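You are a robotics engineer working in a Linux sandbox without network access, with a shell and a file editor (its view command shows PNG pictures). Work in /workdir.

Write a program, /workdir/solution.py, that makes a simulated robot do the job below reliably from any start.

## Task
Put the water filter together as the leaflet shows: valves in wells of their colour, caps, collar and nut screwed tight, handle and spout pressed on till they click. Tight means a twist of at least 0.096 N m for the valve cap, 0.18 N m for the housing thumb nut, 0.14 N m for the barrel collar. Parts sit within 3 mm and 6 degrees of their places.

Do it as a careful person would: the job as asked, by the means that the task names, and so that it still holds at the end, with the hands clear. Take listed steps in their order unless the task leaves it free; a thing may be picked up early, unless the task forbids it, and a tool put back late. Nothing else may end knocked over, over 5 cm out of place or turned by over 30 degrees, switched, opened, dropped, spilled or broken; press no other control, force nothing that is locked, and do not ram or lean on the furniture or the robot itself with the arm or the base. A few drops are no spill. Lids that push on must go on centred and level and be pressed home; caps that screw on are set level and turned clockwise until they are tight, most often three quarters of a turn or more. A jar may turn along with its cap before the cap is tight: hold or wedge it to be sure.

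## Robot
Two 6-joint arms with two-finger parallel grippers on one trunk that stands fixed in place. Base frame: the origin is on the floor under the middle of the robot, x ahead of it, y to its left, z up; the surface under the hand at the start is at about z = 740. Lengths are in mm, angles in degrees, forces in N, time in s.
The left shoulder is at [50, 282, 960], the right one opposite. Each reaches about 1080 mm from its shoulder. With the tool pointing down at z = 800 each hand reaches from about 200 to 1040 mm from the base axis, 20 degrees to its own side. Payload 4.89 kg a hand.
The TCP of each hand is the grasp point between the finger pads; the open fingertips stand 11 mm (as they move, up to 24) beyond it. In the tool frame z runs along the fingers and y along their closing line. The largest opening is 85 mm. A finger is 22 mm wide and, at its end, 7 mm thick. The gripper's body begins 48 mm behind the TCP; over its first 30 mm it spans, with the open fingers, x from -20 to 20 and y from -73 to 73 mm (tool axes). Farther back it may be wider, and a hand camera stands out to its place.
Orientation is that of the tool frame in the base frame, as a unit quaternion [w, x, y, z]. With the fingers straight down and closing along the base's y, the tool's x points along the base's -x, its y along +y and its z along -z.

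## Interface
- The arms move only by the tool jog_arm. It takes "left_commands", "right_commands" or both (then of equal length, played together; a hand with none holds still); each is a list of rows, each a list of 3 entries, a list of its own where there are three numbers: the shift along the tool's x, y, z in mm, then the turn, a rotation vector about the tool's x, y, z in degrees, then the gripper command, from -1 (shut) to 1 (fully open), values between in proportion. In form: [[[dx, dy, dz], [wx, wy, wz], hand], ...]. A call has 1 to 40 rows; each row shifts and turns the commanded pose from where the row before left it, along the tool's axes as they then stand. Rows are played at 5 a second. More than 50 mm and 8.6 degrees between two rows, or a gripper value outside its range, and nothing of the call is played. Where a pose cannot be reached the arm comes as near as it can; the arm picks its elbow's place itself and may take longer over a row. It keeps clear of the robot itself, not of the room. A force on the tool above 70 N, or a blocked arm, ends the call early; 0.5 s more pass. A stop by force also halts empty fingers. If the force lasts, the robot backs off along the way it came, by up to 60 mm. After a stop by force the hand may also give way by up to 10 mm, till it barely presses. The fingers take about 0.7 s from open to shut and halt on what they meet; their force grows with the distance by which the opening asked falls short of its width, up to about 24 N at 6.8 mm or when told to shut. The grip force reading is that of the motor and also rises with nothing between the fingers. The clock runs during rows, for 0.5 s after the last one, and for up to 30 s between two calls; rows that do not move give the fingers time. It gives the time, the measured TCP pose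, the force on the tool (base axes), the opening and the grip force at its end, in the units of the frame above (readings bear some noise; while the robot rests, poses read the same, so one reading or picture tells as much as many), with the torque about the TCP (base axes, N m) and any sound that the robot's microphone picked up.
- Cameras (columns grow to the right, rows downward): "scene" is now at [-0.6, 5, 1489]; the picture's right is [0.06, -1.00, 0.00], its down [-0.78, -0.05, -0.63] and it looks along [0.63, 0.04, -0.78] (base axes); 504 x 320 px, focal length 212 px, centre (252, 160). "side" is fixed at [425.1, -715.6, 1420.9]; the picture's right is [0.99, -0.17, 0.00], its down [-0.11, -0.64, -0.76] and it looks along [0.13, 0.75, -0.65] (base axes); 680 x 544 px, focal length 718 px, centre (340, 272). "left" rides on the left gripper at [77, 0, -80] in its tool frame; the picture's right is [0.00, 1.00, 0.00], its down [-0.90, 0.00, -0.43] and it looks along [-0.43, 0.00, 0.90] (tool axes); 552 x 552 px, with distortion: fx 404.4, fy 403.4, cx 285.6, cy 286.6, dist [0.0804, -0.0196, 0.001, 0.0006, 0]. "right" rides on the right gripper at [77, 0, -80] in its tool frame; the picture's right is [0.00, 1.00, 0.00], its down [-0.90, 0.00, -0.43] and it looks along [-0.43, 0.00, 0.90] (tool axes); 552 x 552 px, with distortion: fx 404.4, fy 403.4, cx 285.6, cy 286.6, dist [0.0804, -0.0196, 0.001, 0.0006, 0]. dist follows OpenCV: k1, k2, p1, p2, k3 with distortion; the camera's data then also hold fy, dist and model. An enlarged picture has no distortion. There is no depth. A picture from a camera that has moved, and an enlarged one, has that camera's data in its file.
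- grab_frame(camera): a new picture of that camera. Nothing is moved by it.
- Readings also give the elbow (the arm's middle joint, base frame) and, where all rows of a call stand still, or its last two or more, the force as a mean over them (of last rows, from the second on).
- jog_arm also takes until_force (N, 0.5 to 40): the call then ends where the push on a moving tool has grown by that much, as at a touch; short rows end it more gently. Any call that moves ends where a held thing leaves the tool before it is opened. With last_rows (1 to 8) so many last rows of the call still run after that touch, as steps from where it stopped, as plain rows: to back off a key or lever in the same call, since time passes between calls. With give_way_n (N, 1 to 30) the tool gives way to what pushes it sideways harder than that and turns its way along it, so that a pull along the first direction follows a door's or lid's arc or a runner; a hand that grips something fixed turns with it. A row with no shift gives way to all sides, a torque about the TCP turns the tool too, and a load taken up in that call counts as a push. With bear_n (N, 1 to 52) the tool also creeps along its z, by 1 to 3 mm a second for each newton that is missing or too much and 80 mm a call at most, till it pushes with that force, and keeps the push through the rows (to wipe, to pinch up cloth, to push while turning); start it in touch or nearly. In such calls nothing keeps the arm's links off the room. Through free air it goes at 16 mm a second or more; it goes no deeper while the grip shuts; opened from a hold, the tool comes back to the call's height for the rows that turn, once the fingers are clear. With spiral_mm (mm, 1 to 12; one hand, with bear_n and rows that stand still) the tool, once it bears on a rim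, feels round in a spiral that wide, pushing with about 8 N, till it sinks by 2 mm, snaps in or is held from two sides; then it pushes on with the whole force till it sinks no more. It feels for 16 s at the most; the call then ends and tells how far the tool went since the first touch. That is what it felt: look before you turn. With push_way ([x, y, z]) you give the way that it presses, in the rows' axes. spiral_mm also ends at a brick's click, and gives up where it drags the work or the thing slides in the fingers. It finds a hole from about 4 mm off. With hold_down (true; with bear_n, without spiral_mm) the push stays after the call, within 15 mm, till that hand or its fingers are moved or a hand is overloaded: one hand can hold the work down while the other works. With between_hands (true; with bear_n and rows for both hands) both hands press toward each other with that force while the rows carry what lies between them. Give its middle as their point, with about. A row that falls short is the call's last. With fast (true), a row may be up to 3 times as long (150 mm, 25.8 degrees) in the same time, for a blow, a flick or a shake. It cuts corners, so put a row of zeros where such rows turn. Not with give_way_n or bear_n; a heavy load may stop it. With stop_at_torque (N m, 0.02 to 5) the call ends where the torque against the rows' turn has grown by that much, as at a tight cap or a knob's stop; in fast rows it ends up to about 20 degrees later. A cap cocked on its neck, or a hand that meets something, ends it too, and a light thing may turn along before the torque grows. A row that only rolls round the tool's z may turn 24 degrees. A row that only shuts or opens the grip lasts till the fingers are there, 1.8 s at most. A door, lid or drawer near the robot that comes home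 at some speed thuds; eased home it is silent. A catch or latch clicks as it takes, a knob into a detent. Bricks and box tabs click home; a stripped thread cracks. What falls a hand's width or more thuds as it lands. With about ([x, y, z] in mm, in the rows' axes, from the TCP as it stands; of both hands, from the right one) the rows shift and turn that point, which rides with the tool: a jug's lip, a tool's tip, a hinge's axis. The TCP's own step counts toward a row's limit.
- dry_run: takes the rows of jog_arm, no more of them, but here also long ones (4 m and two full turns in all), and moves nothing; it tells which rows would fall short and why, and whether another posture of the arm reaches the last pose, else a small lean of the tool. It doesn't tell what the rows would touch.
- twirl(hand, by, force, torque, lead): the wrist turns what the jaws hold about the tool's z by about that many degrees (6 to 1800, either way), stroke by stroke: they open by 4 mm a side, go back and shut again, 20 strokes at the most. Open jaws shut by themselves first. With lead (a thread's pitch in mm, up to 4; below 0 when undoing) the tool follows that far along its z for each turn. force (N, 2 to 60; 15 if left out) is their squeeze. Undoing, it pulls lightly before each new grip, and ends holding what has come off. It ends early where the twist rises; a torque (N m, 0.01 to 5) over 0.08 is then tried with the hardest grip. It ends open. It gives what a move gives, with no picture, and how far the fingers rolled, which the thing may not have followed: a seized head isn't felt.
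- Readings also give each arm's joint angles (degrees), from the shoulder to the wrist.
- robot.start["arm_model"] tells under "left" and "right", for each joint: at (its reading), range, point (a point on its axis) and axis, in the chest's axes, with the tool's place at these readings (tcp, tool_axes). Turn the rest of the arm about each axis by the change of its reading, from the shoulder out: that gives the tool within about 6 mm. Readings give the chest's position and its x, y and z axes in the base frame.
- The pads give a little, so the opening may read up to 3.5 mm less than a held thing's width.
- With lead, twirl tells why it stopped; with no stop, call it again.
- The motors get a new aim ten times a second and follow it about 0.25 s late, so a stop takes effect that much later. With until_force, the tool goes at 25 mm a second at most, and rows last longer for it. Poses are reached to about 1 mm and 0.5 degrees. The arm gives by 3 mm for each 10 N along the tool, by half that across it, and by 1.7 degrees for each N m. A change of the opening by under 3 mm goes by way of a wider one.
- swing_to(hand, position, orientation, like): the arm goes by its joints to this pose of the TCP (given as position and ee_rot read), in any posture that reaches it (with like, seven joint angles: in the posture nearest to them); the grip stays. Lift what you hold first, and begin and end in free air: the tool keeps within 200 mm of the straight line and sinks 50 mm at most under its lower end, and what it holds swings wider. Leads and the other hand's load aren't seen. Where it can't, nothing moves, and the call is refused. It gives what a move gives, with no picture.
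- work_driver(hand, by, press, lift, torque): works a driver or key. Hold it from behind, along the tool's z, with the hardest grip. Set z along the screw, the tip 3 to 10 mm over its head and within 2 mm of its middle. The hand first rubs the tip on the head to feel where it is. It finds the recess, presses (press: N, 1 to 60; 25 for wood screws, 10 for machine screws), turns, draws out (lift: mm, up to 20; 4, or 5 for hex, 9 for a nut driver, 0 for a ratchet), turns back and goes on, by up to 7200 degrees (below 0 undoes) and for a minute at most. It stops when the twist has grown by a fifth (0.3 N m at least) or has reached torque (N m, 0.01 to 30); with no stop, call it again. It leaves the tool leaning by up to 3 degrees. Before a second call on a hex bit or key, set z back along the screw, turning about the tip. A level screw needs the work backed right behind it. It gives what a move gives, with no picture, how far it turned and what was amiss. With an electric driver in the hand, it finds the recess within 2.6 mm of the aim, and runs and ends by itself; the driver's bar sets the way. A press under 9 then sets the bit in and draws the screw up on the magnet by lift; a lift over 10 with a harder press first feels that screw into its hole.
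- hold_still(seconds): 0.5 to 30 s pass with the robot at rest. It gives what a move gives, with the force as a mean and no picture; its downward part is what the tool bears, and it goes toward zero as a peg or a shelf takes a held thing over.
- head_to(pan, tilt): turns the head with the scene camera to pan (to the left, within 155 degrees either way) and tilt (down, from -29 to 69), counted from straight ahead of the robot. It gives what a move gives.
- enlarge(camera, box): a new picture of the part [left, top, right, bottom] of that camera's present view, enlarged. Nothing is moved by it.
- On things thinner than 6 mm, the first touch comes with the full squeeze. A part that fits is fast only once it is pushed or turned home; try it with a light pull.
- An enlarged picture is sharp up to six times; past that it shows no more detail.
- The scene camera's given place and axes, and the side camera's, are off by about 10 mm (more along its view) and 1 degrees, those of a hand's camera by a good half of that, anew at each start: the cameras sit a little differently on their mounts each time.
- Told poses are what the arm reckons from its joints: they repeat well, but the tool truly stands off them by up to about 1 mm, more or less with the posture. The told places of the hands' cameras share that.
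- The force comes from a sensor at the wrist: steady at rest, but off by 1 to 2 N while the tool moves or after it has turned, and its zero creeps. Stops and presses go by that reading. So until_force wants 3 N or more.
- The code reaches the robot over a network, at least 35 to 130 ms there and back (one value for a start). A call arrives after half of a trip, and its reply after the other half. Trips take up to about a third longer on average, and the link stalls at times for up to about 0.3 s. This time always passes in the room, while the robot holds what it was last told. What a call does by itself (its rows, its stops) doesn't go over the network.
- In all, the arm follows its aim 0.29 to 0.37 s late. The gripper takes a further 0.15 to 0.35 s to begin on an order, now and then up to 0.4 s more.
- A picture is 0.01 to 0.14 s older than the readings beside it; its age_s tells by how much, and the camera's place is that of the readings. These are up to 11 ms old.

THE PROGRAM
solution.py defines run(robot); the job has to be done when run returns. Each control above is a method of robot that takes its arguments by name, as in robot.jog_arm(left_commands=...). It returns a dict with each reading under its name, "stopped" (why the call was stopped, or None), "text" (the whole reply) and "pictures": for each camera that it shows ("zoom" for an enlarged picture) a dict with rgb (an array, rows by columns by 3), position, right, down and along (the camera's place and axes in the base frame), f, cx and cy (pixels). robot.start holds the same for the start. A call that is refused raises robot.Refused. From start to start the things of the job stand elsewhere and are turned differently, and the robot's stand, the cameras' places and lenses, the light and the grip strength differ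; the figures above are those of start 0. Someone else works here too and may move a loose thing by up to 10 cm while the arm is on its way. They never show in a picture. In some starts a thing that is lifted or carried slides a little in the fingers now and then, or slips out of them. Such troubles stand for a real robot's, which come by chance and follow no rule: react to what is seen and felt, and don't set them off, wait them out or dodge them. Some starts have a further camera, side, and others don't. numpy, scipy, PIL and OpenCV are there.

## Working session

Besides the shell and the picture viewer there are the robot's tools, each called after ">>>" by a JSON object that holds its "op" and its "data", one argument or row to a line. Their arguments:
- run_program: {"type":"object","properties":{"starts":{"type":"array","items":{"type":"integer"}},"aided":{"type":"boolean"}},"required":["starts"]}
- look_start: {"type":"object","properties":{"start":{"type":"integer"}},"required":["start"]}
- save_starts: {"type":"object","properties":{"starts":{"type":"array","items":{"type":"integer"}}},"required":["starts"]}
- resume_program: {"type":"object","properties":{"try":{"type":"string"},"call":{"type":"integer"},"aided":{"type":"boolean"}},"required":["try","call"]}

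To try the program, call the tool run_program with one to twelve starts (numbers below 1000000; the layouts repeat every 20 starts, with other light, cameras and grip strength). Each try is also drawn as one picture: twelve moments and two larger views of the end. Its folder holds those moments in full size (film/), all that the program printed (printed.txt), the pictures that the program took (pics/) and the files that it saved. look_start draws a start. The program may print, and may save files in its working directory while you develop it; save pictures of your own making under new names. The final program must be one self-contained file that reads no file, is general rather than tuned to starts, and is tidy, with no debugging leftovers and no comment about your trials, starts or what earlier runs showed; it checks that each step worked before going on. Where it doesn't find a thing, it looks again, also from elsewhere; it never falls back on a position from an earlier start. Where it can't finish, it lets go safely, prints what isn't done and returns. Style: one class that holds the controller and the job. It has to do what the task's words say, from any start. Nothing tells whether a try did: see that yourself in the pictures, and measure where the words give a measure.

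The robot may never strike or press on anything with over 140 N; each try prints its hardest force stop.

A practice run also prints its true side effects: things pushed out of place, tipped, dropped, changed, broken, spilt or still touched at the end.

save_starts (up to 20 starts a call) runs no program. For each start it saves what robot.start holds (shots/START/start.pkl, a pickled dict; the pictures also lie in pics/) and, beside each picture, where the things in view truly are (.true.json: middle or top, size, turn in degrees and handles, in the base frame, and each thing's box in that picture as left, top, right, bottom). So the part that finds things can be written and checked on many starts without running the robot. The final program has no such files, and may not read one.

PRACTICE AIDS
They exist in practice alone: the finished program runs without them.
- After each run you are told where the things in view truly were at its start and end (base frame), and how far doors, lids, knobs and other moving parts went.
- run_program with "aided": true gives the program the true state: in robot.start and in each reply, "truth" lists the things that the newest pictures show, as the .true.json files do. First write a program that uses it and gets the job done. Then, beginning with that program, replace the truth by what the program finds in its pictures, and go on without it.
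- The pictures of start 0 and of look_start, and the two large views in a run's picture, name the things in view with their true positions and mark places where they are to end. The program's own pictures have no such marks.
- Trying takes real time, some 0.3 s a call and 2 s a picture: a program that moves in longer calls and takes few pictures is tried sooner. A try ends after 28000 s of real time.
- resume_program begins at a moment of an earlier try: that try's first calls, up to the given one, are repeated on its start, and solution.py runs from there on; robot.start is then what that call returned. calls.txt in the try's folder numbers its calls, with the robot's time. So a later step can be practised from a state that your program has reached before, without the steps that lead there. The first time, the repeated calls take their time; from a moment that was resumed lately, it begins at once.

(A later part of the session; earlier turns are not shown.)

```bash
        offsets = {"red well": (40, 0, -30), "blue well": (220, 140)}.get(one.site, (140, -140, 40, -40))
        yaws = [along + offset for offset in offsets if abs(wrap(along + offset - easy_yaw(hand, place))) < 160]
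        return yaws[0] if "well" in one.site else min(yaws, key=lambda yaw: abs(wrap(yaw)))

    def holding_at(self, hand, one, level):
        """The tool's pose that has the held part upright over its site, at a level."""
        held, place = self.held[hand].pose, self.site(one, level)[:3, 3]
        axes = tool(place, self.working_yaw(hand, one))[:3, :3]
        axes = spin(np.degrees(np.cross(axes @ held[:3, 2], (0, 0, 1)))) @ axes
        return frame(place - axes @ held[:3, 3], axes)

    def level(self, hand):
        """Height of the held part's bottom over the deck."""
        return (self.pose(hand) @ self.held[hand].pose)[2, 3] - TABLE - DECK

    def measure_hold(self, hand, view):
        """Finds how the part sits in the fingers, in which it may have slid or tilted."""
        held, kind = self.held[hand], KINDS[self.held[hand].name]
        view = Bag(**{**vars(view), "pose": self.mount[hand], "free": view.free | bool(kind.shape.tubes)})
        shifts = lattice(spread(6, 1), [0], np.arange(-4, 18))
        tried = [slide(view, kind.shape, frame(axes=spin((0, tilt, 0))) @ held.pose, shifts, 0.8)
                 for tilt in spread(12, 3)]
        fits = [refine_part([view], kind, pose, (1.5, 1, 1.5, 0, tilt, 3 * len(kind.shape.tubes)))
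                for pose, tilt in ((held.pose, 0), (held.pose, 2), (max(tried, key=lambda pair: pair[0])[1], 2))]
        found = max(fits, key=lambda each: each.match + 0.15 * (each is fits[0]))
        if found.match < 0.25:
            raise Mishap(f"the {held.name} could not be made out in the fingers")
        held.pose = found.pose

    def offer(self, hand, one):
        """Brings the held part right over its site, measuring both in one picture."""
        kind = one.kind
        self.travel(hand, self.holding_at(hand, one, one.top + 22) @ frame((-0.8 * kind.radius, 0, 0)))
        view = self.see(hand, np.vstack([carry(self.site(one, one.top - 8), lattice(*[(-20, 20)] * 3)),
                                         carry(self.pose(hand) @ self.held[hand].pose, bulk(kind))]))
        self.measure_hold(hand, view)
        view.free &= 1 - cv2.dilate(silhouette(view, kind.shape, view.tool @ self.held[hand].pose), np.ones((9, 9)))
        found = refine([view], assembly(self.done, one.site), self.base, (2, 2, 0, 0, 0, 0), 4)
        if found.match < 0.25:
            raise Mishap(f"the {one.site} is not where it was")
        self.base = found.pose
        self.move(hand, self.holding_at(hand, one, one.top + 8))

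    def settle(self, hand, one):
        """Nudges the hand until the held part is within a hair of its site's axis."""
        for _ in range(4):
            miss = (self.site(one, self.level(hand)) - self.pose(hand) @ self.held[hand].pose)[:3, 3]
            if np.linalg.norm(miss) < 0.35:
                return
            self.jog(hand, [(0.7 * miss @ self.pose(hand)[:3, :3], (0, 0, 0))])

    def sink(self, hand, goal, force, gates):
        """Lowers the held part toward a level, slowly at the gates, until it pushes with a force."""
        level, rows = self.level(hand), []
        down = -self.pose(hand)[2, :3]
        while level > goal + 0.05:
            stride = 1.2 if any(-2 < level - gate < 6 for gate in gates) else 4.5
            rows.append((down * min(stride, level - goal), (0, 0, 0)))
            level -= stride
        self.jog(hand, rows + [STILL], until_force=force)

    def lower(self, hand, one, goal, enough):
        """Sinks the part until it is low enough, feeling round for the mouth wherever it catches."""
        force, stalls = 5, 0
        while self.level(hand) > enough:
            before = self.level(hand)
            self.sink(hand, goal, force, [*one.gates, one.seat])
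            if self.level(hand) > max(enough, before - 1.5):
                stalls += 1
                if stalls > 3:
                    raise Mishap(f"the {one.name} does not go onto the {one.site}")
                self.jog(hand, [STILL] * 2, bear_n=8, spiral_mm=1.5 + stalls)
            force = 8

    def insert(self, hand, one):
        """Lowers the part to where it is let go, screwed or pressed."""
        for gate in one.gates:
            if self.level(hand) > gate - 1:
                self.lower(hand, one, gate + 3, gate + 5)
                self.settle(hand, one)
        goal = one.free_at or one.seat + (one.thread.pitch * one.thread.turns if one.thread else 0)
        self.lower(hand, one, goal - (0 if one.free_at else 2), one.top - 3 if one.snaps else goal + 1.5)

    def press(self, hand, one):
        """Pushes the held part down, harder each time, until it clicks."""
        for force in (10, 20, 30, 40):
            if any("snap" in sound or "click" in sound for sound in self.sounds):
                return
            self.sink(hand, one.seat - 2 - 0.3 * force, force, [one.seat, one.seat - 8])
        if self.level(hand) > one.seat + 1.5:
            raise Mishap(f"the {one.name} does not click home")

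    def stroke_range(self, hand, one):
        """The wrist's turn at the start of a stroke, and its length; at the wells the fingers keep off the barrel."""
        if "well" not in one.site:
            return 160, 320
        askew = (bearing_of(hand, self.pose(hand))[6] - heading(self.base) + 90) % 180 - 90
        middle = wrist_turn(hand, self.pose(hand)) - askew
        return min(middle + 44, 165), min(middle + 44, 165) - max(middle - 44, -165)

    def stroke(self, hand, one, angle, pace, torque):
        """Turns the gripped part clockwise, bearing down so that the base stays; tells whether the twist stopped it."""
        rows = [((0, 0, BEARING), (0, 0, 0)), *rolling(angle, one.thread.pitch * angle / 360, pace), STILL,
                ((0, 0, -BEARING), (0, 0, 0))]
        stopped = self.jog(hand, rows, stop_at_torque=torque)["stopped"]
        if abs(self.width(hand) - one.kind.width) > 5 or stopped and "torque" not in stopped:
            raise Mishap(f"the fingers lost the {one.name} while turning it")
        return bool(stopped)

    def wind_back(self, hand, one, start, left):
        """Rows that open the fingers and take them to a stroke's start, on a part with some degrees left to go."""
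        pose, kind = self.pose(hand), one.kind
        height = self.site(one, one.seat + one.thread.pitch * max(left, 0) / 360 + kind.hold + tips(kind.width))[2, 3]
        return [(*STILL, kind.width + 11), *rolling(wrist_turn(hand, pose) - start, pose[2, 3] - height, 23.9)]

    def screw(self, hand, one, left):
        """Runs the held part some degrees down its thread, to shortly before its end, and tightens it."""
        middle = carry(self.pose(hand) @ self.held[hand].pose, (0, 0, one.kind.hold + tips(one.kind.width)))
        self.held[hand] = None
        self.grip(hand, one.kind.width + 11)
        self.move(hand, tool(middle, bearing_of(hand, self.pose(hand))[6]))
        start, span = self.stroke_range(hand, one)
        for _ in range(40):
            if left < 50:
                break
            self.jog(hand, self.wind_back(hand, one, start, left) + [(*STILL, 0)])
            self.stroke(hand, one, min(span, left - 40), 23.9, 0.3 + span / 1000)
            left -= start - wrist_turn(hand, self.pose(hand))
        self.tighten(hand, one, start, span)

    def tighten(self, hand, one, start, span):
        """Turns slowly until the twist has twice in a row been more than that of tight."""
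        tight = 0
        for count in range(14):
            back = 7 * (count % 4)
            loose = self.jog(hand, self.wind_back(hand, one, start - back, 0) + [STILL] * 2)[f"{hand}_ft_torque"][2]
            shut = self.jog(hand, [(*STILL, 0), STILL, STILL])[f"{hand}_ft_torque"][2]
            torque = one.thread.tight + (0.1 if count < 6 else 0.05) - np.clip(shut - loose, -0.2, 0.05)
            tight = tight + 1 if self.stroke(hand, one, min(span - back, 40 if tight else 75), 2.5, torque) else 0
            if tight == 2:
                # A stop rolls the wrist back a little, so the last motion has to be a forward one.
                self.stroke(hand, one, 4, 1.5, 1.0)
                return
        raise Mishap(f"the {one.name} does not get tight")

    def inspect(self, hand, one):
        """Looks whether a step's part has stayed in its seat, and where the base now is."""
        view = self.see(hand)
        found = refine([view], assembly(self.done + [one]), self.base, (3, 3, 0, 0, 0, 2), 6)
        if found.match > 0.3:
            self.base = found.pose
        found = refine([view], assembly(self.done + [one], one), self.base, (0.3, 0.3, 2, 0, 0, 0))
        if found.match < 0.22 or not -4.5 < found.x[2] < 3:
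            raise Mishap(f"the {one.name} was not seen in its seat")

    def install(self, one):
        """Does a step of the leaflet; a part that is already on its site is taken on from there."""
        there = [thing for thing in self.things if thing.name == one.name and self.on_site(one, thing.pose)]
        above = there[0].pose[2, 3] - self.site(one, one.seat)[2, 3] if there else np.inf
        if above < 2 and not (one.thread or one.snaps):
            self.things = [thing for thing in self.things if thing is not there[0]]
            return
        hand = self.fetch(one)
        if not self.on_site(one, self.pose(hand) @ self.held[hand].pose):
            above = np.inf
            self.offer(hand, one)
            self.sounds.clear()
        self.insert(hand, one)
        if one.thread:
            self.screw(hand, one, 360 * min(one.thread.turns, (above - 0.5) / one.thread.pitch))
        if one.snaps:
            self.press(hand, one)
        self.let_go(hand)
        self.inspect(hand, one)

    # ------------------------------------------------------------ the whole

    def back_out(self, one):
        """Raises the hands after a mishap; a part that is well onto its site is left there."""
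        for hand in ARMS:
            pose, held = self.pose(hand), self.held[hand]
            if held and not (self.on_site(one, pose @ held.pose) and self.level(hand) < one.gates[0] - 3):
                self.move(hand, at_height(pose, max(pose[2, 3], HIGH + 40)), stride=15)
            elif held or pose[2, 3] < HIGH - 5:
                self.let_go(hand)
            if not self.held[hand]:
                self.opening[hand] = 85.0

    def persist(self, one):
        """Tries a step until it has worked, with a new look at the table, from elsewhere, after each mishap."""
        for attempt, shift in enumerate((0, 0, 45, -45, 90, 20, -70)):
            try:
                if attempt:
                    self.back_out(one)
                if attempt or self.chart is None:
                    self.survey(one, shift)
                self.install(one)
                return True
            except Mishap as mishap:
                print(f"{one.name}: {mishap}")
        return False

    def clear_hands(self, one):
        """Puts down what a hand still holds and takes both hands away from the work."""
        try:
            self.back_out(one)
            for hand in ARMS:
                if self.held[hand]:
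                    self.set_aside(hand)
            for hand in ARMS:
                self.park(hand)
        except Mishap as mishap:
            print(f"The hands could not be cleared: {mishap}")

    def work(self):
        for one in STEPS:
            self.sounds.clear()
            if not self.persist(one):
                print("Not done:", ", ".join(f"{rest.name} on the {rest.site}" for rest in STEPS[len(self.done):]))
                break
            self.done.append(one)
        self.clear_hands(one)


def run(robot):
    FilterJob(robot).work()
EOF
./build.sh && cat > /tmp/gr.py <<'EOF'
import sys;sys.path.insert(0,'/workdir')
from dev import *
import solution as S
ims=[]
def pic(kind,pose,g,w):
    im=np.full((220,260,3),255,np.uint8);k=1.7
    c=S.carry(g,(0,0,20))
    px=lambda P:np.c_[130+k*(np.atleast_2d(P)[:,0]-c[0]),210-k*(np.atleast_2d(P)[:,2]-740)].astype(np.int32)
    cv2.line(im,(0,210),(260,210),(0,0,0))
    pr=kind.shape.lathes[0][1];a=pose[:3,2];n=np.cross((0,1,0),a)
    P=[pose[:3,3]+z*a+r*n for r,z in pr]+[pose[:3,3]+z*a-r*n for r,z in pr[::-1]]
    cv2.fillPoly(im,[px(np.array(P))],(255,160,80))
    for r,t in kind.shape.tubes: cv2.polylines(im,[px(S.carry(pose,t))],False,(255,160,80),10)
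    t=S.tips(w)
    for x0,x1,z0,z1 in((-11,11,t,t-37),(-19,19,t-44,-48),(-20,20,-48,-78),(-55,60,-85,-150),(60,105,-73,-110)):
        cv2.polylines(im,[px(S.carry(g,[(x0,0,z0),(x1,0,z0),(x1,0,z1),(x0,0,z1)]))],True,(0,0,200))
    return im
for name in ['blue valve','valve cap','carbon core','filter housing','housing thumb nut','piston','barrel collar','pump handle','spout']:
    k=S.KINDS[name]
    for tilt,roll in [k.lies[0],(180,0)]:
        if tilt==180 and name in('piston','spout','carbon core'): continue
        pose=S.on_table(k,S.frame(axes=S.spin((0,tilt,0))@S.spin((0,0,roll))))
        gs=[(g,w) for g,w in S.fallen_grasps(k,pose)];n=len(gs)
        gs=[(g,w) for g,w in gs if g[1,1]>.99 and g[0,2]<-.7];print(name,tilt,n,len(gs))
        if not gs: continue
        g,w=gs[len(gs)//2];held=S.inverse(g)@pose
        p2=S.on_table(k,S.tool((0,0,0),0,S.resting_pitch(k,held))@held)
        ims+=[pic(k,pose,g,w),pic(k,p2,p2@S.inverse(held),w)]
sheet(ims,6)
EOF
python /tmp/gr.py
```

```text
blue valve 90 43 1
blue valve 180 144 1
valve cap 90 68 2
valve cap 180 162 2
carbon core 90 59 5
filter housing 90 43 7
filter housing 180 252 7
housing thumb nut 90 61 1
housing thumb nut 180 144 1
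piston 94 19 1
barrel collar 90 55 1
barrel collar 180 144 1
pump handle 90 65 5
pump handle 180 180 3
spout 93 23 1
```

View /workdir/v/m.png

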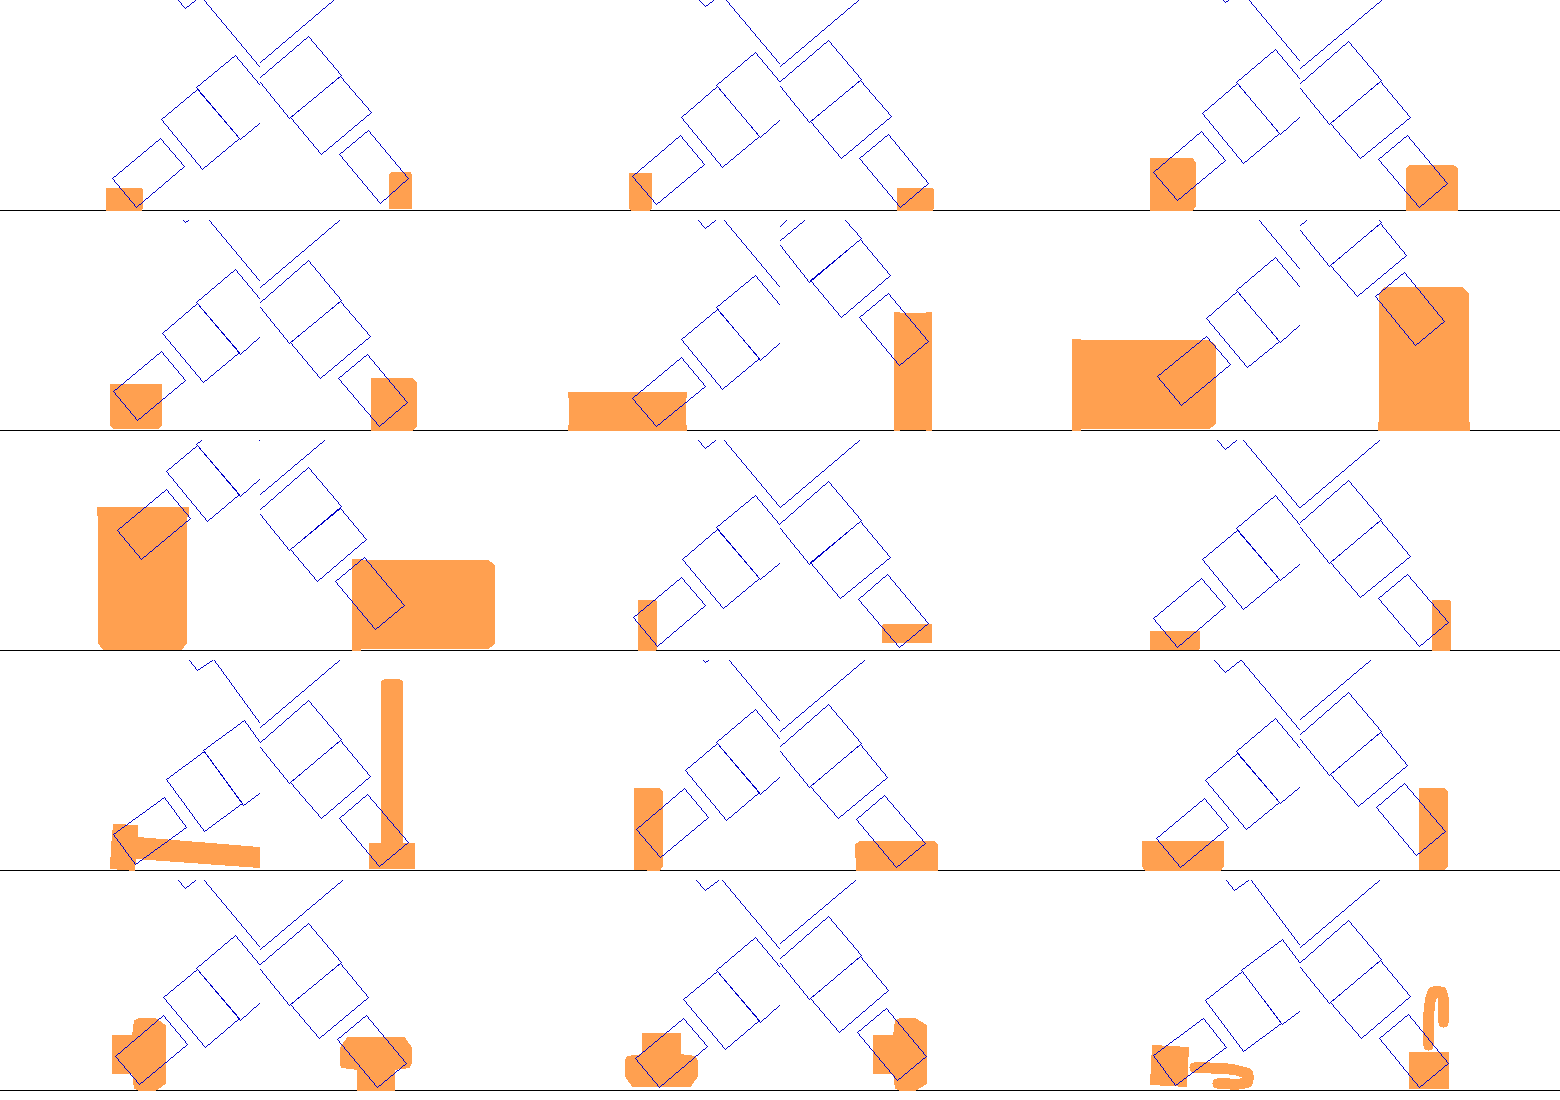

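```bash
cd /workdir && cat build.sh && wc -l src/*.py z_dev.py && cat src/a_geom.py src/b_parts.py
```

```text
#!/bin/sh
# build.sh [extra files]: solution.py = src/*.py + extras
cd /workdir && cat src/*.py "$@" > solution.py && python -c "import solution"
   84 src/a_geom.py
  135 src/b_parts.py
  202 src/c_edges.py
  167 src/c_hand.py
  159 src/d_find.py
  653 src/e_job.py
   44 z_dev.py
 1444 total
from functools import cache
from types import SimpleNamespace as Bag

import cv2
import numpy as np
from scipy.spatial.transform import Rotation

# ---------------------------------------------------------------- geometry


def spin(vector):
    """Rotation matrix of a rotation vector in degrees."""
    return cv2.Rodrigues(np.radians(np.array(vector, float)))[0]


def turn_of(axes):
    """Rotation vector in degrees of a rotation matrix."""
    return np.degrees(Rotation.from_matrix(axes).as_rotvec())


def heading(axes):
    return float(np.degrees(np.arctan2(axes[1, 0], axes[0, 0])))


def tilt_of(axes):
    """How far a frame's z stands off the vertical, in degrees."""
    return float(np.degrees(np.arccos(np.clip(axes[2, 2], -1, 1))))


def aim_of(axes):
    """The heading toward which a frame's z is tilted."""
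    return float(np.degrees(np.arctan2(axes[1, 2], axes[0, 2])))


def frame(position=(0, 0, 0), axes=None):
    pose = np.eye(4)
    pose[:3, 3] = position
    if axes is not None:
        pose[:3, :3] = axes
    return pose


def upright(x, y, z, yaw=0.0):
    return frame((x, y, z), spin((0, 0, yaw)))


def at_height(pose, z):
    return frame((*pose[:2, 3], z), pose[:3, :3])


def raised(pose, by):
    return frame((0, 0, by)) @ pose


def inverse(pose):
    return frame(-pose[:3, :3].T @ pose[:3, 3], pose[:3, :3].T)


def carry(pose, points):
    return np.asarray(points, float) @ pose[:3, :3].T + pose[:3, 3]


def unit(vectors):
    return vectors / (np.linalg.norm(vectors, axis=-1, keepdims=True) + 1e-12)


def wrap(angle):
    return (angle + 180.0) % 360.0 - 180.0


def gap(a, b):
    """Distance of two places as seen from above."""
    return float(np.hypot(a[0] - b[0], a[1] - b[1]))


def lattice(*spans):
    """All points that take each coordinate from its span."""
    return np.stack(np.meshgrid(*spans, indexing="ij"), -1).reshape(-1, len(spans)).astype(float)


def spread(reach, spacing):
    return np.arange(-(reach // spacing), reach // spacing + 1) * spacing


# ---------------------------------------------------------------- the things of the job
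# Lengths in mm. A turned body is a profile of (radius, height) pairs; the filter base's frame has
# its origin on the table under the blue well and its x toward the outlet.

TABLE = 740.0
DECK = 26.0


def shape(*lathes, tubes=(), hiders=()):
    """Turned bodies (x, profile) and bent tubes (radius, path); hiders are bodies that only block the view."""
    corners = np.array([(x, 0, z) for x, profile in lathes for _, z in profile])
    return Bag(lathes=list(lathes), tubes=list(tubes), hiders=list(hiders),
               middle=(corners.min(0) + corners.max(0)) / 2)


def turned(*profile, tubes=()):
    """A body closed at both ends."""
    return shape((0, [(0, profile[0][1]), *profile, (0, profile[-1][1])]), tubes=tubes)


def bend(x, z, radius, first, last):
    return [(x + radius * np.cos(a), 0, z + radius * np.sin(a)) for a in np.radians(np.linspace(first, last, 16))]


SPOUT_TUBE = np.array([(0, 0, z) for z in range(26, 44)] + bend(14, 44, 14, 180, 90)
                      + [(x, 0, 58) for x in range(15, 25)] + bend(25, 49, 9, 90, 0)
                      + [(34, 0, z) for z in range(48, 39, -1)], float)
WELL = [(18.6, 25.6), (10.45, 25.6), (10.45, 35), (6.9, 34.9), (6.9, 25.6)]
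BARREL = [(22.15, 29.5), (19, 29.5), (19, 99.6), (18.1, 100.6), (14.85, 100.6), (13.2, 99), (0, 99)]
ROD = [(3.95, 25.6), (3.95, 121.6), (2.9, 122.9), (0, 122.9)]
NIPPLE = [(5, 29.6), (5, 42.4), (4.2, 43.4), (0, 43.4)]
SITES = {"red well": (-120.1, WELL), "barrel": (-60.05, BARREL), "blue well": (0, WELL), "rod": (64.05, ROD),
         "nipple": (127.15, NIPPLE)}


def kind(colour, body, radius, height, width, hold, foot=0.0, lies=((90, 0),)):
    """A kind of part.

    Width is what the fingers span, hold the fingertips' height on the part and foot its stand's height.
    Lies are the tilts, each with a turn about its own axis, at which it rests on its side.
    """
    return Bag(colour=colour, shape=body, radius=radius, height=height, width=width, hold=hold, foot=foot, lies=lies)


VALVE = turned((6.45, 0.8), (6.45, 21.1), (5.5, 22))
KINDS = {
    "blue valve": kind("blue", VALVE, 6.5, 22, 13, 11.5),
    "red valve": kind("red", VALVE, 6.5, 22, 13, 11.5),
    "valve cap": kind("black", turned((11.5, 0), (15.05, 0), (15.05, 24.3), (13.05, 26.3)), 15.5, 27, 31, 11),
    "seal": kind("orange", turned((21.05, 0.3), (21.05, 4.6), (5.35, 5), (4.5, 4.2)), 21, 5, 42, -1.5, 17.8),
    "carbon core": kind("black", turned((4.5, 0.5), (10.95, 0), (10.95, 69.3), (4.5, 68.8)), 11, 69.5, 22, 42),
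    "ceramic element": kind("pale", turned((12.95, 0), (21, 0), (21, 69.6), (12.95, 70), (11.65, 69)), 21, 70, 42, 42),
    "filter housing": kind("teal", turned((23, 0), (26.7, 0), (26.7, 4.7), (25.95, 5.2), (25.95, 80.2), (22.95, 83.7),
                                          (4.3, 83.7)), 26.7, 84, 52, 54),
    "housing thumb nut": kind("yellow", turned((14.5, 4.3), (14.5, 13.9), (14.03, 14.9), (4.3, 14.9)),
                              15, 15, 30, 5.5),
    "piston": kind("pale", turned((13, 1), (13, 15.3), (6, 15.7), (6, 110.8), (4.45, 112.2)), 13, 112, 12, 84, 10,
                   lies=((94, 0),)),
    "barrel collar": kind("black", turned((20, 0), (23.8, 0), (24.05, 15), (22, 17), (6.6, 17)), 24.5, 17, 49, 3),
    "pump handle": kind("yellow", turned((6.5, 0), (11, 0), (11, 12), (20, 13), (21, 15.8), (21, 25), (17, 31.1)),
                        21, 33, 42, 11, lies=((90, 0), (55, 0))),
    "spout": kind("pale", turned((11.5, 0.85), (11.5, 22.1), tubes=[(3.43, SPOUT_TUBE)]), 11.5, 62, 23, 10,
                  lies=((93, 75), (93, -75))),
}


def step(name, site, top, gates, seat, thread=None, snaps=False, free_at=None):
    """A step of the leaflet, with heights of the part's bottom over the deck.

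    The part clears its site above top, meets a narrow mouth at each gate and ends at its seat.
    With free_at the hand can bring it no lower, and it slides the rest of the way.
    """
    return Bag(name=name, kind=KINDS[name], site=site, top=top, gates=gates, seat=seat, thread=thread, snaps=snaps,
               free_at=free_at)


CAP_THREAD = Bag(pitch=2.0, turns=3, tight=0.096)
NUT_THREAD = Bag(pitch=1.5, turns=6, tight=0.18)
COLLAR_THREAD = Bag(pitch=3.0, turns=3, tight=0.14)
STEPS = [
    step("blue valve", "blue well", 9, [9], 0),
    step("red valve", "red well", 9, [9], 0),
    step("valve cap", "blue well", 22, [9], 0, CAP_THREAD),
    step("valve cap", "red well", 22, [9], 0, CAP_THREAD),
    step("seal", "rod", 97, [97, 83], 0, free_at=34),
    step("carbon core", "rod", 97, [97], 5),
    step("ceramic element", "rod", 97, [74.5], 5),
    step("seal", "rod", 97, [97, 83], 75, free_at=78),
    step("filter housing", "rod", 97, [17, 3.5], 0),
    step("housing thumb nut", "rod", 97, [97], 84, NUT_THREAD),
    step("piston", "barrel", 75, [75], 0),
    step("barrel collar", "barrel", 112, [99, 75], 65, COLLAR_THREAD),
    step("pump handle", "barrel", 112, [112], 98, snaps=True),
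    step("spout", "nipple", 17.5, [17.5], 4, snaps=True),
]


def assembly(done, only=None):
    """The shape of the base with the parts of the done steps on it; only a site's or a step's edges count."""
    bodies = [(site, None, lathe) for site, lathe in SITES.items()]
    for one in done:
        profile = [(r, z + DECK + one.seat) for r, z in one.kind.shape.lathes[0][1]]
        bodies.append((one.site, one, (SITES[one.site][0], profile)))
    counts = [only is None or only is one or only == site for site, one, _ in bodies]
    return shape(*[body[2] for body, count in zip(bodies, counts) if count],
                 hiders=[body[2] for body, count in zip(bodies, counts) if not count])


def bulk(part, count=2, margin=0.0):
    """Points that fill the box around a kind of part."""
    reach = max([part.radius] + [radius + path[:, 0].max() for radius, path in part.shape.tubes])
    spans = (-part.radius, reach), (-part.radius, part.radius), (0, part.height)
    return lattice(*(np.linspace(low - margin, high + margin, count) for low, high in spans))


def rings(body):
    """Middles and radii of circles that follow each other along a shape."""
    found = [(x, 0, z, r) for x, profile in body.lathes for a, b in zip(profile, profile[1:])
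             for r, z in np.linspace(a, b, 2 + int(abs(b[1] - a[1]) / 10))]
    found = np.array(found + [(*point, r) for r, path in body.tubes for point in path])
    return found[:, :3], found[:, 3]


def extent(part, pose):
    """The heights of the lowest and of the highest point of a kind of part at a pose."""
    middles, radii = rings(part.shape)
    heights, sag = carry(pose, middles)[:, 2], radii * np.hypot(*pose[:2, 2])
    ends = carry(pose, [(0, 0, 0), (0, 0, part.height)])[:, 2]
    return min(*(heights - sag), *ends), max(*(heights + sag), *ends)


def on_table(part, pose):
    return raised(pose, TABLE - extent(part, pose)[0])
```

```bash
cd /workdir && cat src/c_edges.py src/c_hand.py
```

```text
# ---------------------------------------------------------------- fitting shapes to pictures


def make_view(picture):
    """A picture freed of distortion, with the place that its camera is told to have."""
    rgb = np.asarray(picture["rgb"], np.float32)
    free = np.ones(rgb.shape[:2], np.uint8)
    f, cx, cy = picture["f"], picture["cx"] - 0.5, picture["cy"] - 0.5
    if picture.get("dist") is not None:
        lens = np.array([[f, 0, cx], [0, picture.get("fy", f), cy], [0, 0, 1]])
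        ideal = np.array([[f, 0, cx], [0, f, cy], [0, 0, 1]])
        maps = cv2.initUndistortRectifyMap(lens, np.array(picture["dist"], float), None, ideal,
                                           rgb.shape[1::-1], cv2.CV_32FC1)
        rgb = cv2.remap(rgb, *maps, cv2.INTER_CUBIC, borderMode=cv2.BORDER_REPLICATE).clip(0, 255)
        free = cv2.remap(free, *maps, cv2.INTER_NEAREST)
    axes = Rotation.from_matrix(np.c_[picture["right"], picture["down"], picture["along"]]).as_matrix()
    told = frame(picture["position"], axes)
    return Bag(rgb=rgb, f=f, centre=np.array([cx, cy]), told=told, pose=told, free=free)


def project(view, points):
    """Pixels of points given in the camera's frame."""
    return view.centre + view.f * points[..., :2] / np.maximum(points[..., 2:], 1.0)


def scale(view, place):
    """Pixels to a millimetre at a place."""
    return view.f / np.linalg.norm(place - view.pose[:3, 3])


def lookup(image, pixels, smooth=True):
    """Values of an image at pixels of any array shape; zero outside of it."""
    flat = pixels.reshape(-1, 2).astype(np.float32)
    grid = np.resize(flat, (len(flat) // 1024 + 1, 1024, 2))
    found = cv2.remap(image, grid, None, cv2.INTER_LINEAR if smooth else cv2.INTER_NEAREST)
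    return found.reshape((-1,) + image.shape[2:])[:len(flat)].reshape(pixels.shape[:-1] + image.shape[2:])


def unhidden(shape, points, eye):
    """Which points are not behind a turned body of the shape, seen from the eye."""
    cones = [(x, *a, *b) for x, profile in shape.lathes + shape.hiders for a, b in zip(profile, profile[1:])]
    x, r0, z0, r1, z1 = np.array(cones, float).T
    z1 = np.where(z1 == z0, z0 + 1e-3, z1)
    ray = unit(eye - points)
    px, py, pz = points[:, :1] - x, points[:, 1:2], points[:, 2:]
    dx, dy, dz = ray[:, :1], ray[:, 1:2], ray[:, 2:]
    slope = (r1 - r0) / (z1 - z0)
    radius = r0 + slope * (pz - z0)
    a = dx ** 2 + dy ** 2 - (slope * dz) ** 2 + 1e-12
    b = px * dx + py * dy - radius * slope * dz
    square = b ** 2 - a * (px ** 2 + py ** 2 - radius ** 2)
    hit = np.zeros(square.shape, bool)
    for sign in (-1, 1):
        way = (-b + sign * np.sqrt(np.maximum(square, 0))) / a
        share = (pz + way * dz - z0) / (z1 - z0)
        hit |= (square > 0) & (way > 0.3) & (share >= 0) & (share <= 1)
    return ~hit.any(1)


def outline(shape, eye, spacing):
    """Points and directions of the edges that a shape shows to an eye, in the shape's frame."""
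    points, ways = [], []
    for x, profile in shape.lathes:
        for r, z in set(profile):
            if r > 0:
                angle = np.linspace(0, 2 * np.pi, max(12, int(6.3 * r / spacing)), endpoint=False)
                points.append(np.c_[x + r * np.cos(angle), r * np.sin(angle), z + 0 * angle])
                ways.append(np.c_[-np.sin(angle), np.cos(angle), 0 * angle])
        far, bearing = np.hypot(eye[0] - x, eye[1]), np.arctan2(eye[1], eye[0] - x)
        for (r0, z0), (r1, z1) in zip(profile, profile[1:]):
            level = r0 + (r1 - r0) * (eye[2] - z0) / max(z1 - z0, 1e-6)
            if z1 - z0 > 2 and abs(level) < far:
                for angle in bearing + np.arccos(level / far) * np.array([-1, 1]):
                    low, high = (np.array([x + r * np.cos(angle), r * np.sin(angle), z])
                                 for r, z in ((r0, z0), (r1, z1)))
                    count = max(1, int((z1 - z0) * far / np.hypot(far, eye[2] - z0) / spacing))
                    points.append(low + np.outer((np.arange(count) + 0.5) / count, high - low))
                    ways.append(np.tile(unit(high - low), (count, 1)))
    for radius, path in shape.tubes:
        middle, way = (path[1:] + path[:-1]) / 2, unit(np.diff(path, axis=0))
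        side = radius * unit(np.cross(way, eye - middle))
        points += [middle + side, middle - side]
        ways += [way, way]
    points, ways = np.vstack(points), np.vstack(ways)
    seen = unhidden(shape, points, eye)
    return points[seen], ways[seen]


def edges_in(view, shape, pose):
    """Visible edge points of a shape at a pose in the camera's frame, their pixels and normals."""
    eye = inverse(pose)[:3, 3]
    points, ways = outline(shape, eye, max(0.7, 1.5 * np.linalg.norm(eye) / view.f))
    pixels = project(view, carry(pose, points))
    along = unit(project(view, carry(pose, points + 0.1 * ways)) - pixels)
    inside = ((pixels > 5) & (pixels < np.array(view.free.shape[::-1]) - 6)).all(1)
    keep = inside & (lookup(view.free, pixels, False) > 0)
    return Bag(points=points[keep], pixels=pixels[keep], normals=along[keep][:, ::-1] * [1, -1],
               share=keep.mean() if len(keep) else 0.0)


def contrast(before, after):
    """Strength of the step between two colours, weighted up in the dark."""
    return np.linalg.norm(after - before, axis=-1) / np.sqrt((after + before).mean(-1) / 2 + 12)


def crossings(view, edges, reach):
    """Offsets along each normal of the four strongest steps in colour (far off where there is none)."""
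    offsets = np.arange(-reach - 1.5, reach + 1.6, 0.5)
    line = edges.pixels[:, None] + offsets[:, None] * edges.normals[:, None]
    beside = edges.normals[:, None, ::-1] * [1, -1]
    colour = sum(lookup(view.rgb, line + k * beside) for k in (-1.2, 0, 1.2)) / 3
    power = contrast(colour[:, :-4], colour[:, 4:])
    left, middle, right = power[:, :-2], power[:, 1:-1], power[:, 2:]
    around = cv2.dilate(middle, np.ones((1, 11), np.uint8))
    peak = (middle >= left) & (middle > right) & (middle > 1.0) & (middle > 0.3 * around)
    place = offsets[3:-3] + 0.25 * (left - right) / np.minimum(left - 2 * middle + right, -1e-6)
    best = np.argsort(-middle * peak, axis=1)[:, :4]
    return (np.take_along_axis(np.where(peak, place, 99.0), best, 1),
            np.take_along_axis(np.minimum(middle / 3.0, 1.0), best, 1))


def fit(sights, start, leeway, reaches=(4, 2.5), mean=None):
    """Parameters that lay the shapes' edges on the pictures' edges.

    Each sight is (view, shape, function from the parameters to the shape's pose in the camera's
    frame). Leeway is how far each parameter may be expected to lie from its mean.
    """
    x, leeway = np.array(start, float), np.array(leeway, float)
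    mean = x.copy() if mean is None else np.array(mean, float)
    result = Bag(x=x, match=0.0, share=0.0, count=0)
    for reach in reaches:
        slopes, places, powers, shares = [], [], [], []
        for view, shape, pose_of in sights:
            edges = edges_in(view, shape, pose_of(x))
            shares.append(edges.share)
            if len(edges.points) < 8:
                continue
            moved = [project(view, carry(pose_of(x + 0.01 * e), edges.points)) for e in np.eye(len(x))]
            slopes.append(np.stack([((m - edges.pixels) * edges.normals).sum(1) / 0.01 for m in moved], 1))
            place, power = crossings(view, edges, reach)
            places.append(place)
            powers.append(power)
        if not slopes:
            return result
        slope, place, power = np.vstack(slopes), np.vstack(places), np.vstack(powers)
        change, rows = np.zeros(len(x)), np.arange(len(slope))
        for width in np.geomspace(reach / 2, 0.5, 8):
            miss = place - (slope @ change)[:, None]
            weights = power / (1 + (miss / width) ** 2) ** 2
            pick = weights.argmax(1)
            weight = 2.0 * weights[rows, pick]
            normal = slope.T @ (slope * weight[:, None]) + np.diag(leeway ** -2)
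            change = np.linalg.solve(normal, slope.T @ (weight * place[rows, pick]) + (mean - x) / leeway ** 2)
        x = x + change
        result = Bag(x=x, match=float((np.abs(miss).min(1) < 0.9).mean()), share=float(np.mean(shares)),
                     count=len(miss))
    return result


def refine(views, shape, pose, leeway, reach=3.0):
    """The pose near a given one that fits the views best.

    Leeway gives the shifts and the turns about the base axes that may be expected, reach how far
    (mm) the edges may lie off.
    """
    pivot = carry(pose, shape.middle)

    def moved(x):
        return frame(pivot + x[:3], spin(x[3:])) @ frame(-pivot) @ pose

    widest = max(4.0, reach * max(scale(view, pivot) for view in views))
    result = fit([(view, shape, lambda x, eye=inverse(view.pose): eye @ moved(x)) for view in views], np.zeros(6),
                 np.maximum(leeway, 1e-3), np.geomspace(widest, 2.5, 2 + int(np.log2(widest / 3))))
    result.pose = moved(result.x)
    return result


def slide(view, shape, pose, shifts, blur=1.3):
    """Score and pose of that shift of a shape which the picture's edges bear out best."""
    eye = inverse(view.pose)
    edges = edges_in(view, shape, eye @ frame(shifts.mean(0)) @ pose)
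    if len(edges.points) < 12:
        return 0.0, pose
    some = slice(None, None, len(edges.points) // 150 + 1)
    pixels = project(view, carry(eye @ pose, edges.points[some]) + (shifts @ eye[:3, :3].T)[:, None])
    side = max(1.3, blur * scale(view, pose[:3, 3])) * edges.normals[some]
    power = contrast(lookup(view.rgb, pixels - side), lookup(view.rgb, pixels + side))
    scores = (power ** 2 / (power ** 2 + 5.0)).mean(1)
    return float(scores.max()), frame(shifts[scores.argmax()]) @ pose


def silhouette(view, shape, pose):
    """Mask of the pixels that the turned bodies of a shape cover."""
    mask, angle = np.zeros_like(view.free), np.linspace(0, 2 * np.pi, 32)
    for x, profile in shape.lathes:
        rings = [np.c_[x + r * np.cos(angle), r * np.sin(angle), z + 0 * angle] for r, z in profile]
        pixels = project(view, carry(inverse(view.pose) @ pose, rings)).clip(-9999, 9999).astype(np.int32)
        for pair in zip(pixels, pixels[1:]):
            cv2.fillConvexPoly(mask, cv2.convexHull(np.vstack(pair)), 1)
    return mask


# ---------------------------------------------------------------- the hands

ARMS = {"left": (60.0, 420.0), "right": (60.0, -420.0)}
SHOULDER = 960.0
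WRIST = 242.0
DOWN = np.diag([-1.0, 1.0, -1.0])


def tool(position, yaw, pitch=0.0):
    """A pose with the fingers down; at no yaw the hand's camera is on the robot's side."""
    return frame(position, spin((0, 0, yaw)) @ spin((0, pitch, 0)) @ DOWN)


def tips(width):
    """How far the fingertips stand beyond the TCP at an opening."""
    return np.sqrt(57.15 ** 2 - (width / 2 - 5.5) ** 2) - 32.95


def finger(width):
    """Level slices (x from, x to, y from, y to, z) of the finger on the tool's +y side."""
    pad, tip = width / 2, tips(width)
    return [(-11, 11, pad, pad + 8, tip), (-11, 11, pad, pad + 14, tip - 18), (-14, 14, pad, pad + 23, tip - 33),
            (-19, 19, max(pad - 8, 0), pad + 32, tip - 44), (-20, 20, 0, max(pad + 33, 56), tip - 62)]


@cache
def hand_points(width):
    """Points on the undersides of the gripper and of its camera, in the tool frame."""
    slices = finger(width) + [(-20, 20, 0, 73, -55), (-38, 38, 0, 45, -78), (60, 105, 0, 25, -73),
                              (-55, 60, 0, 30, -85), (-55, 55, 0, 45, -130), (-60, 60, 0, 60, -180)]
    half = np.vstack([lattice(np.linspace(x0, x1, int((x1 - x0) / 6) + 2),
                              np.linspace(y0, y1, int((y1 - y0) / 6) + 2), [z]) for x0, x1, y0, y1, z in slices])
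    return np.vstack([half, half * (1, -1, 1)])


def hide_fingers(view, mount, width):
    corners = [lattice((x0 - 1.5, x1 + 1.5), (y0 - 0.5, y1 + 1.5), [z + 1.5]) for x0, x1, y0, y1, z in finger(width)]
    for side in (1, -1):
        for pair in zip(corners, corners[1:]):
            pixels = project(view, carry(inverse(mount), np.vstack(pair) * (1, side, 1)))
            cv2.fillConvexPoly(view.free, cv2.convexHull(pixels.astype(np.int32)), 0)


def easy_yaw(hand, place):
    """The yaw at which the wrist's last joint is in the middle of its range."""
    x, y = ARMS[hand]
    lean = np.arcsin(min(1.0, 134 / gap(place, ARMS[hand])))
    return np.degrees(np.arctan2(place[1] - y, place[0] - x) + np.sign(y) * lean)


def bearing_of(hand, pose):
    """A tool pose as position, lean and yaw, the yaw counted within the range of the wrist."""
    along = pose[:3, 2]
    lean = unit(np.cross((0, 0, -1), along)) * np.degrees(np.arccos(np.clip(-along[2], -1, 1)))
    easy = easy_yaw(hand, pose[:3, 3] - WRIST * along)
    return np.r_[pose[:3, 3], lean, easy + wrap(heading(spin(-lean) @ pose[:3, :3] @ DOWN) - easy)]


def wrist_joints(hand, pose):
    """Places of the wrist's three joints, from the hand inward."""
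    last = pose[:3, 3] - WRIST * pose[:3, 2]
    across = spin((0, 0, easy_yaw(hand, last)))[:, 1]
    middle = last - 100 * unit(np.cross(pose[:3, 2], across))
    return np.array([last, middle, middle + 130 * np.sign(ARMS[hand][1]) * across])


def wrist_turn(hand, pose):
    """How far the wrist's last joint is from the middle of its range, counted anticlockwise from above."""
    last, middle, _ = wrist_joints(hand, pose)
    x, y, _ = (middle - last) @ pose[:3, :3]
    return np.degrees(np.arctan2(y, x))


def arm_points(hand, pose, width):
    """Points on the undersides of the hand and of the wrist at a pose."""
    wrist = wrist_joints(hand, pose)[:, None] + lattice(spread(50, 25), spread(50, 25), [-60])
    return np.vstack([carry(pose, hand_points(round(width))), *wrist])


def reaches(hand, pose):
    """Whether an arm can take a pose: neither folded nor stretched too far, clear of the trunk and the other arm."""
    joints, side = wrist_joints(hand, pose), np.sign(ARMS[hand][1])
    return (156 < np.linalg.norm(joints[2] - (*ARMS[hand], SHOULDER)) < 808 and abs(wrist_turn(hand, pose)) < 169
            and min(*side * joints[:, 1], side * pose[1, 3]) > -280 and gap(pose[:3, 3], ARMS[other(hand)]) > 330
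            and min(*joints[:, 0], carry(pose, hand_points(85))[:, 0].min()) > 138)


def between(hand, poses, stride, turn=18.0):
    """Poses along a chain of poses, at most a stride (mm) and a turn (degrees) apart, eased at both ends."""
    marks = np.array([bearing_of(hand, pose) for pose in poses])
    change = np.diff(marks, axis=0)
    lengths = np.maximum(np.linalg.norm(change[:, :3], axis=1) / stride, np.linalg.norm(change[:, 3:], axis=1) / turn)
    along = np.r_[0, np.cumsum(lengths + 1e-6)]
    shares = np.cumsum([0, 0.5] + [1] * int(along[-1]) + [0.5])
    stops = np.array([np.interp(shares / shares[-1] * along[-1], along, column) for column in marks.T]).T
    return [frame(stop[:3], spin(stop[3:6]) @ spin((0, 0, stop[6])) @ DOWN) for stop in stops]


def rolling(angle, advance, pace):
    """Rows that roll the tool about its z, by at most pace degrees each, while it advances."""
    count = int(abs(angle) / pace) + 1
    return [((0, 0, advance / count), (0, 0, angle / count))] * count


def other(hand):
    return "left" if hand == "right" else "right"


def top_grasps(kind, pose):
    """Grasps of a standing part with their widths; leaning ones serve where no arm can stand straight over it."""
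    on_stand = abs(pose[2, 3] - TABLE - kind.foot) < 2
    for pitch in (0, 5, -5, 20, -20):
        height = (kind.hold if on_stand else max(kind.hold, 1.2)) + 10 * abs(np.sin(np.radians(pitch)))
        for yaw in heading(pose) + 180 + np.array([0, 12, -12]) if kind.shape.tubes else range(0, 360, 10):
            yield tool(carry(pose, (0, 0, height)), yaw, pitch) @ frame((0, 0, -tips(kind.width))), kind.width


def resting_pitch(kind, held):
    """The pitch of the hand at which a held part is as near to upright as it can be set down."""
    x, y, z = held[:3, 2]
    pitches = wrap(np.array([0, kind.lies[0][0], -kind.lies[0][0], 180]) - np.degrees(np.arctan2(-x, -z)))
    return next((pitch for pitch in pitches if -44 < pitch < 54 and abs(y) < 0.7), 0.0)


def pinches(kind, pose, yaw, pitch, width, line):
    """Grasps at a yaw and pitch that have much of a line in the part between the pads.

    The fingertips stay off the floor, both where the part is taken and where it is set down.
    """
    axes = tool((0, 0, 0), yaw, pitch)
    held = inverse(axes) @ frame(axes=pose[:3, :3])
    points = carry(held, line)
    first = points[points[:, 2].argmin()]
    for across in spread(21, 3):
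        ends = first + lattice([across], [0], np.arange(2, 30, 0.5))
        offsets = points - ends[:, None]
        bite = ((np.abs(offsets[..., 0]) < 10) & (offsets[..., 2] < -1)).sum(1)
        scores = np.minimum(bite, 20) - 0.05 * np.abs(offsets[..., 2].min(1) + 20)
        for turn in (axes, tool((0, 0, 0), 0, resting_pitch(kind, held))):
            scores[carry(turn, ends)[:, 2] - 11 * abs(turn[2, 0]) < extent(kind, turn @ held)[0] + 1.5] = 0
        if scores.max() > 3:
            yield scores.max(), pose @ inverse(held) @ frame(ends[scores.argmax()] - (0, 0, tips(width)))


def fallen_grasps(kind, pose):
    """Grasps of a part that is not upright, with their widths.

    With the slanting ones the hand can turn it up by a quarter; the others only carry it to where there is room.
    """
    tilt, aim = tilt_of(pose), aim_of(pose)
    thick = [z for r, z in kind.shape.lathes[0][1] if r > kind.radius - 0.9]
    axis = lattice([0], [0], np.arange(min(thick), max(thick)))
    if tilt > 170:
        ways = [(yaw, pitch, 2 * kind.radius, axis) for yaw in range(0, 360, 20) for pitch in (50, 0)]
    else:
        slant = np.clip(tilt - (40 if tilt < 100 else 130), 0, 58)
        ways = [(aim, slant, 2 * kind.radius, axis)]
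        ways += [(aim + turn, pitch, 2 * kind.radius, axis) for turn in (0, 180) for pitch in (0, 25, -25)]
    if abs(tilt - 90) < 15 and kind.height < 72 and not kind.shape.tubes:
        level = unit(np.cross(pose[2, :3], (0, 0, 1)))
        chord = kind.shape.middle + np.outer(spread(kind.radius - 1, 1), level)
        ways += [(aim + turn, pitch, kind.height, chord) for turn in (90, -90) for pitch in (0, 25, -25)]
    for yaw, pitch, width, line in ways:
        found = list(pinches(kind, pose, yaw, pitch, width, line))
        yield from ((grasp, width) for score, grasp in found if score > 0.8 * max(best for best, _ in found))
```

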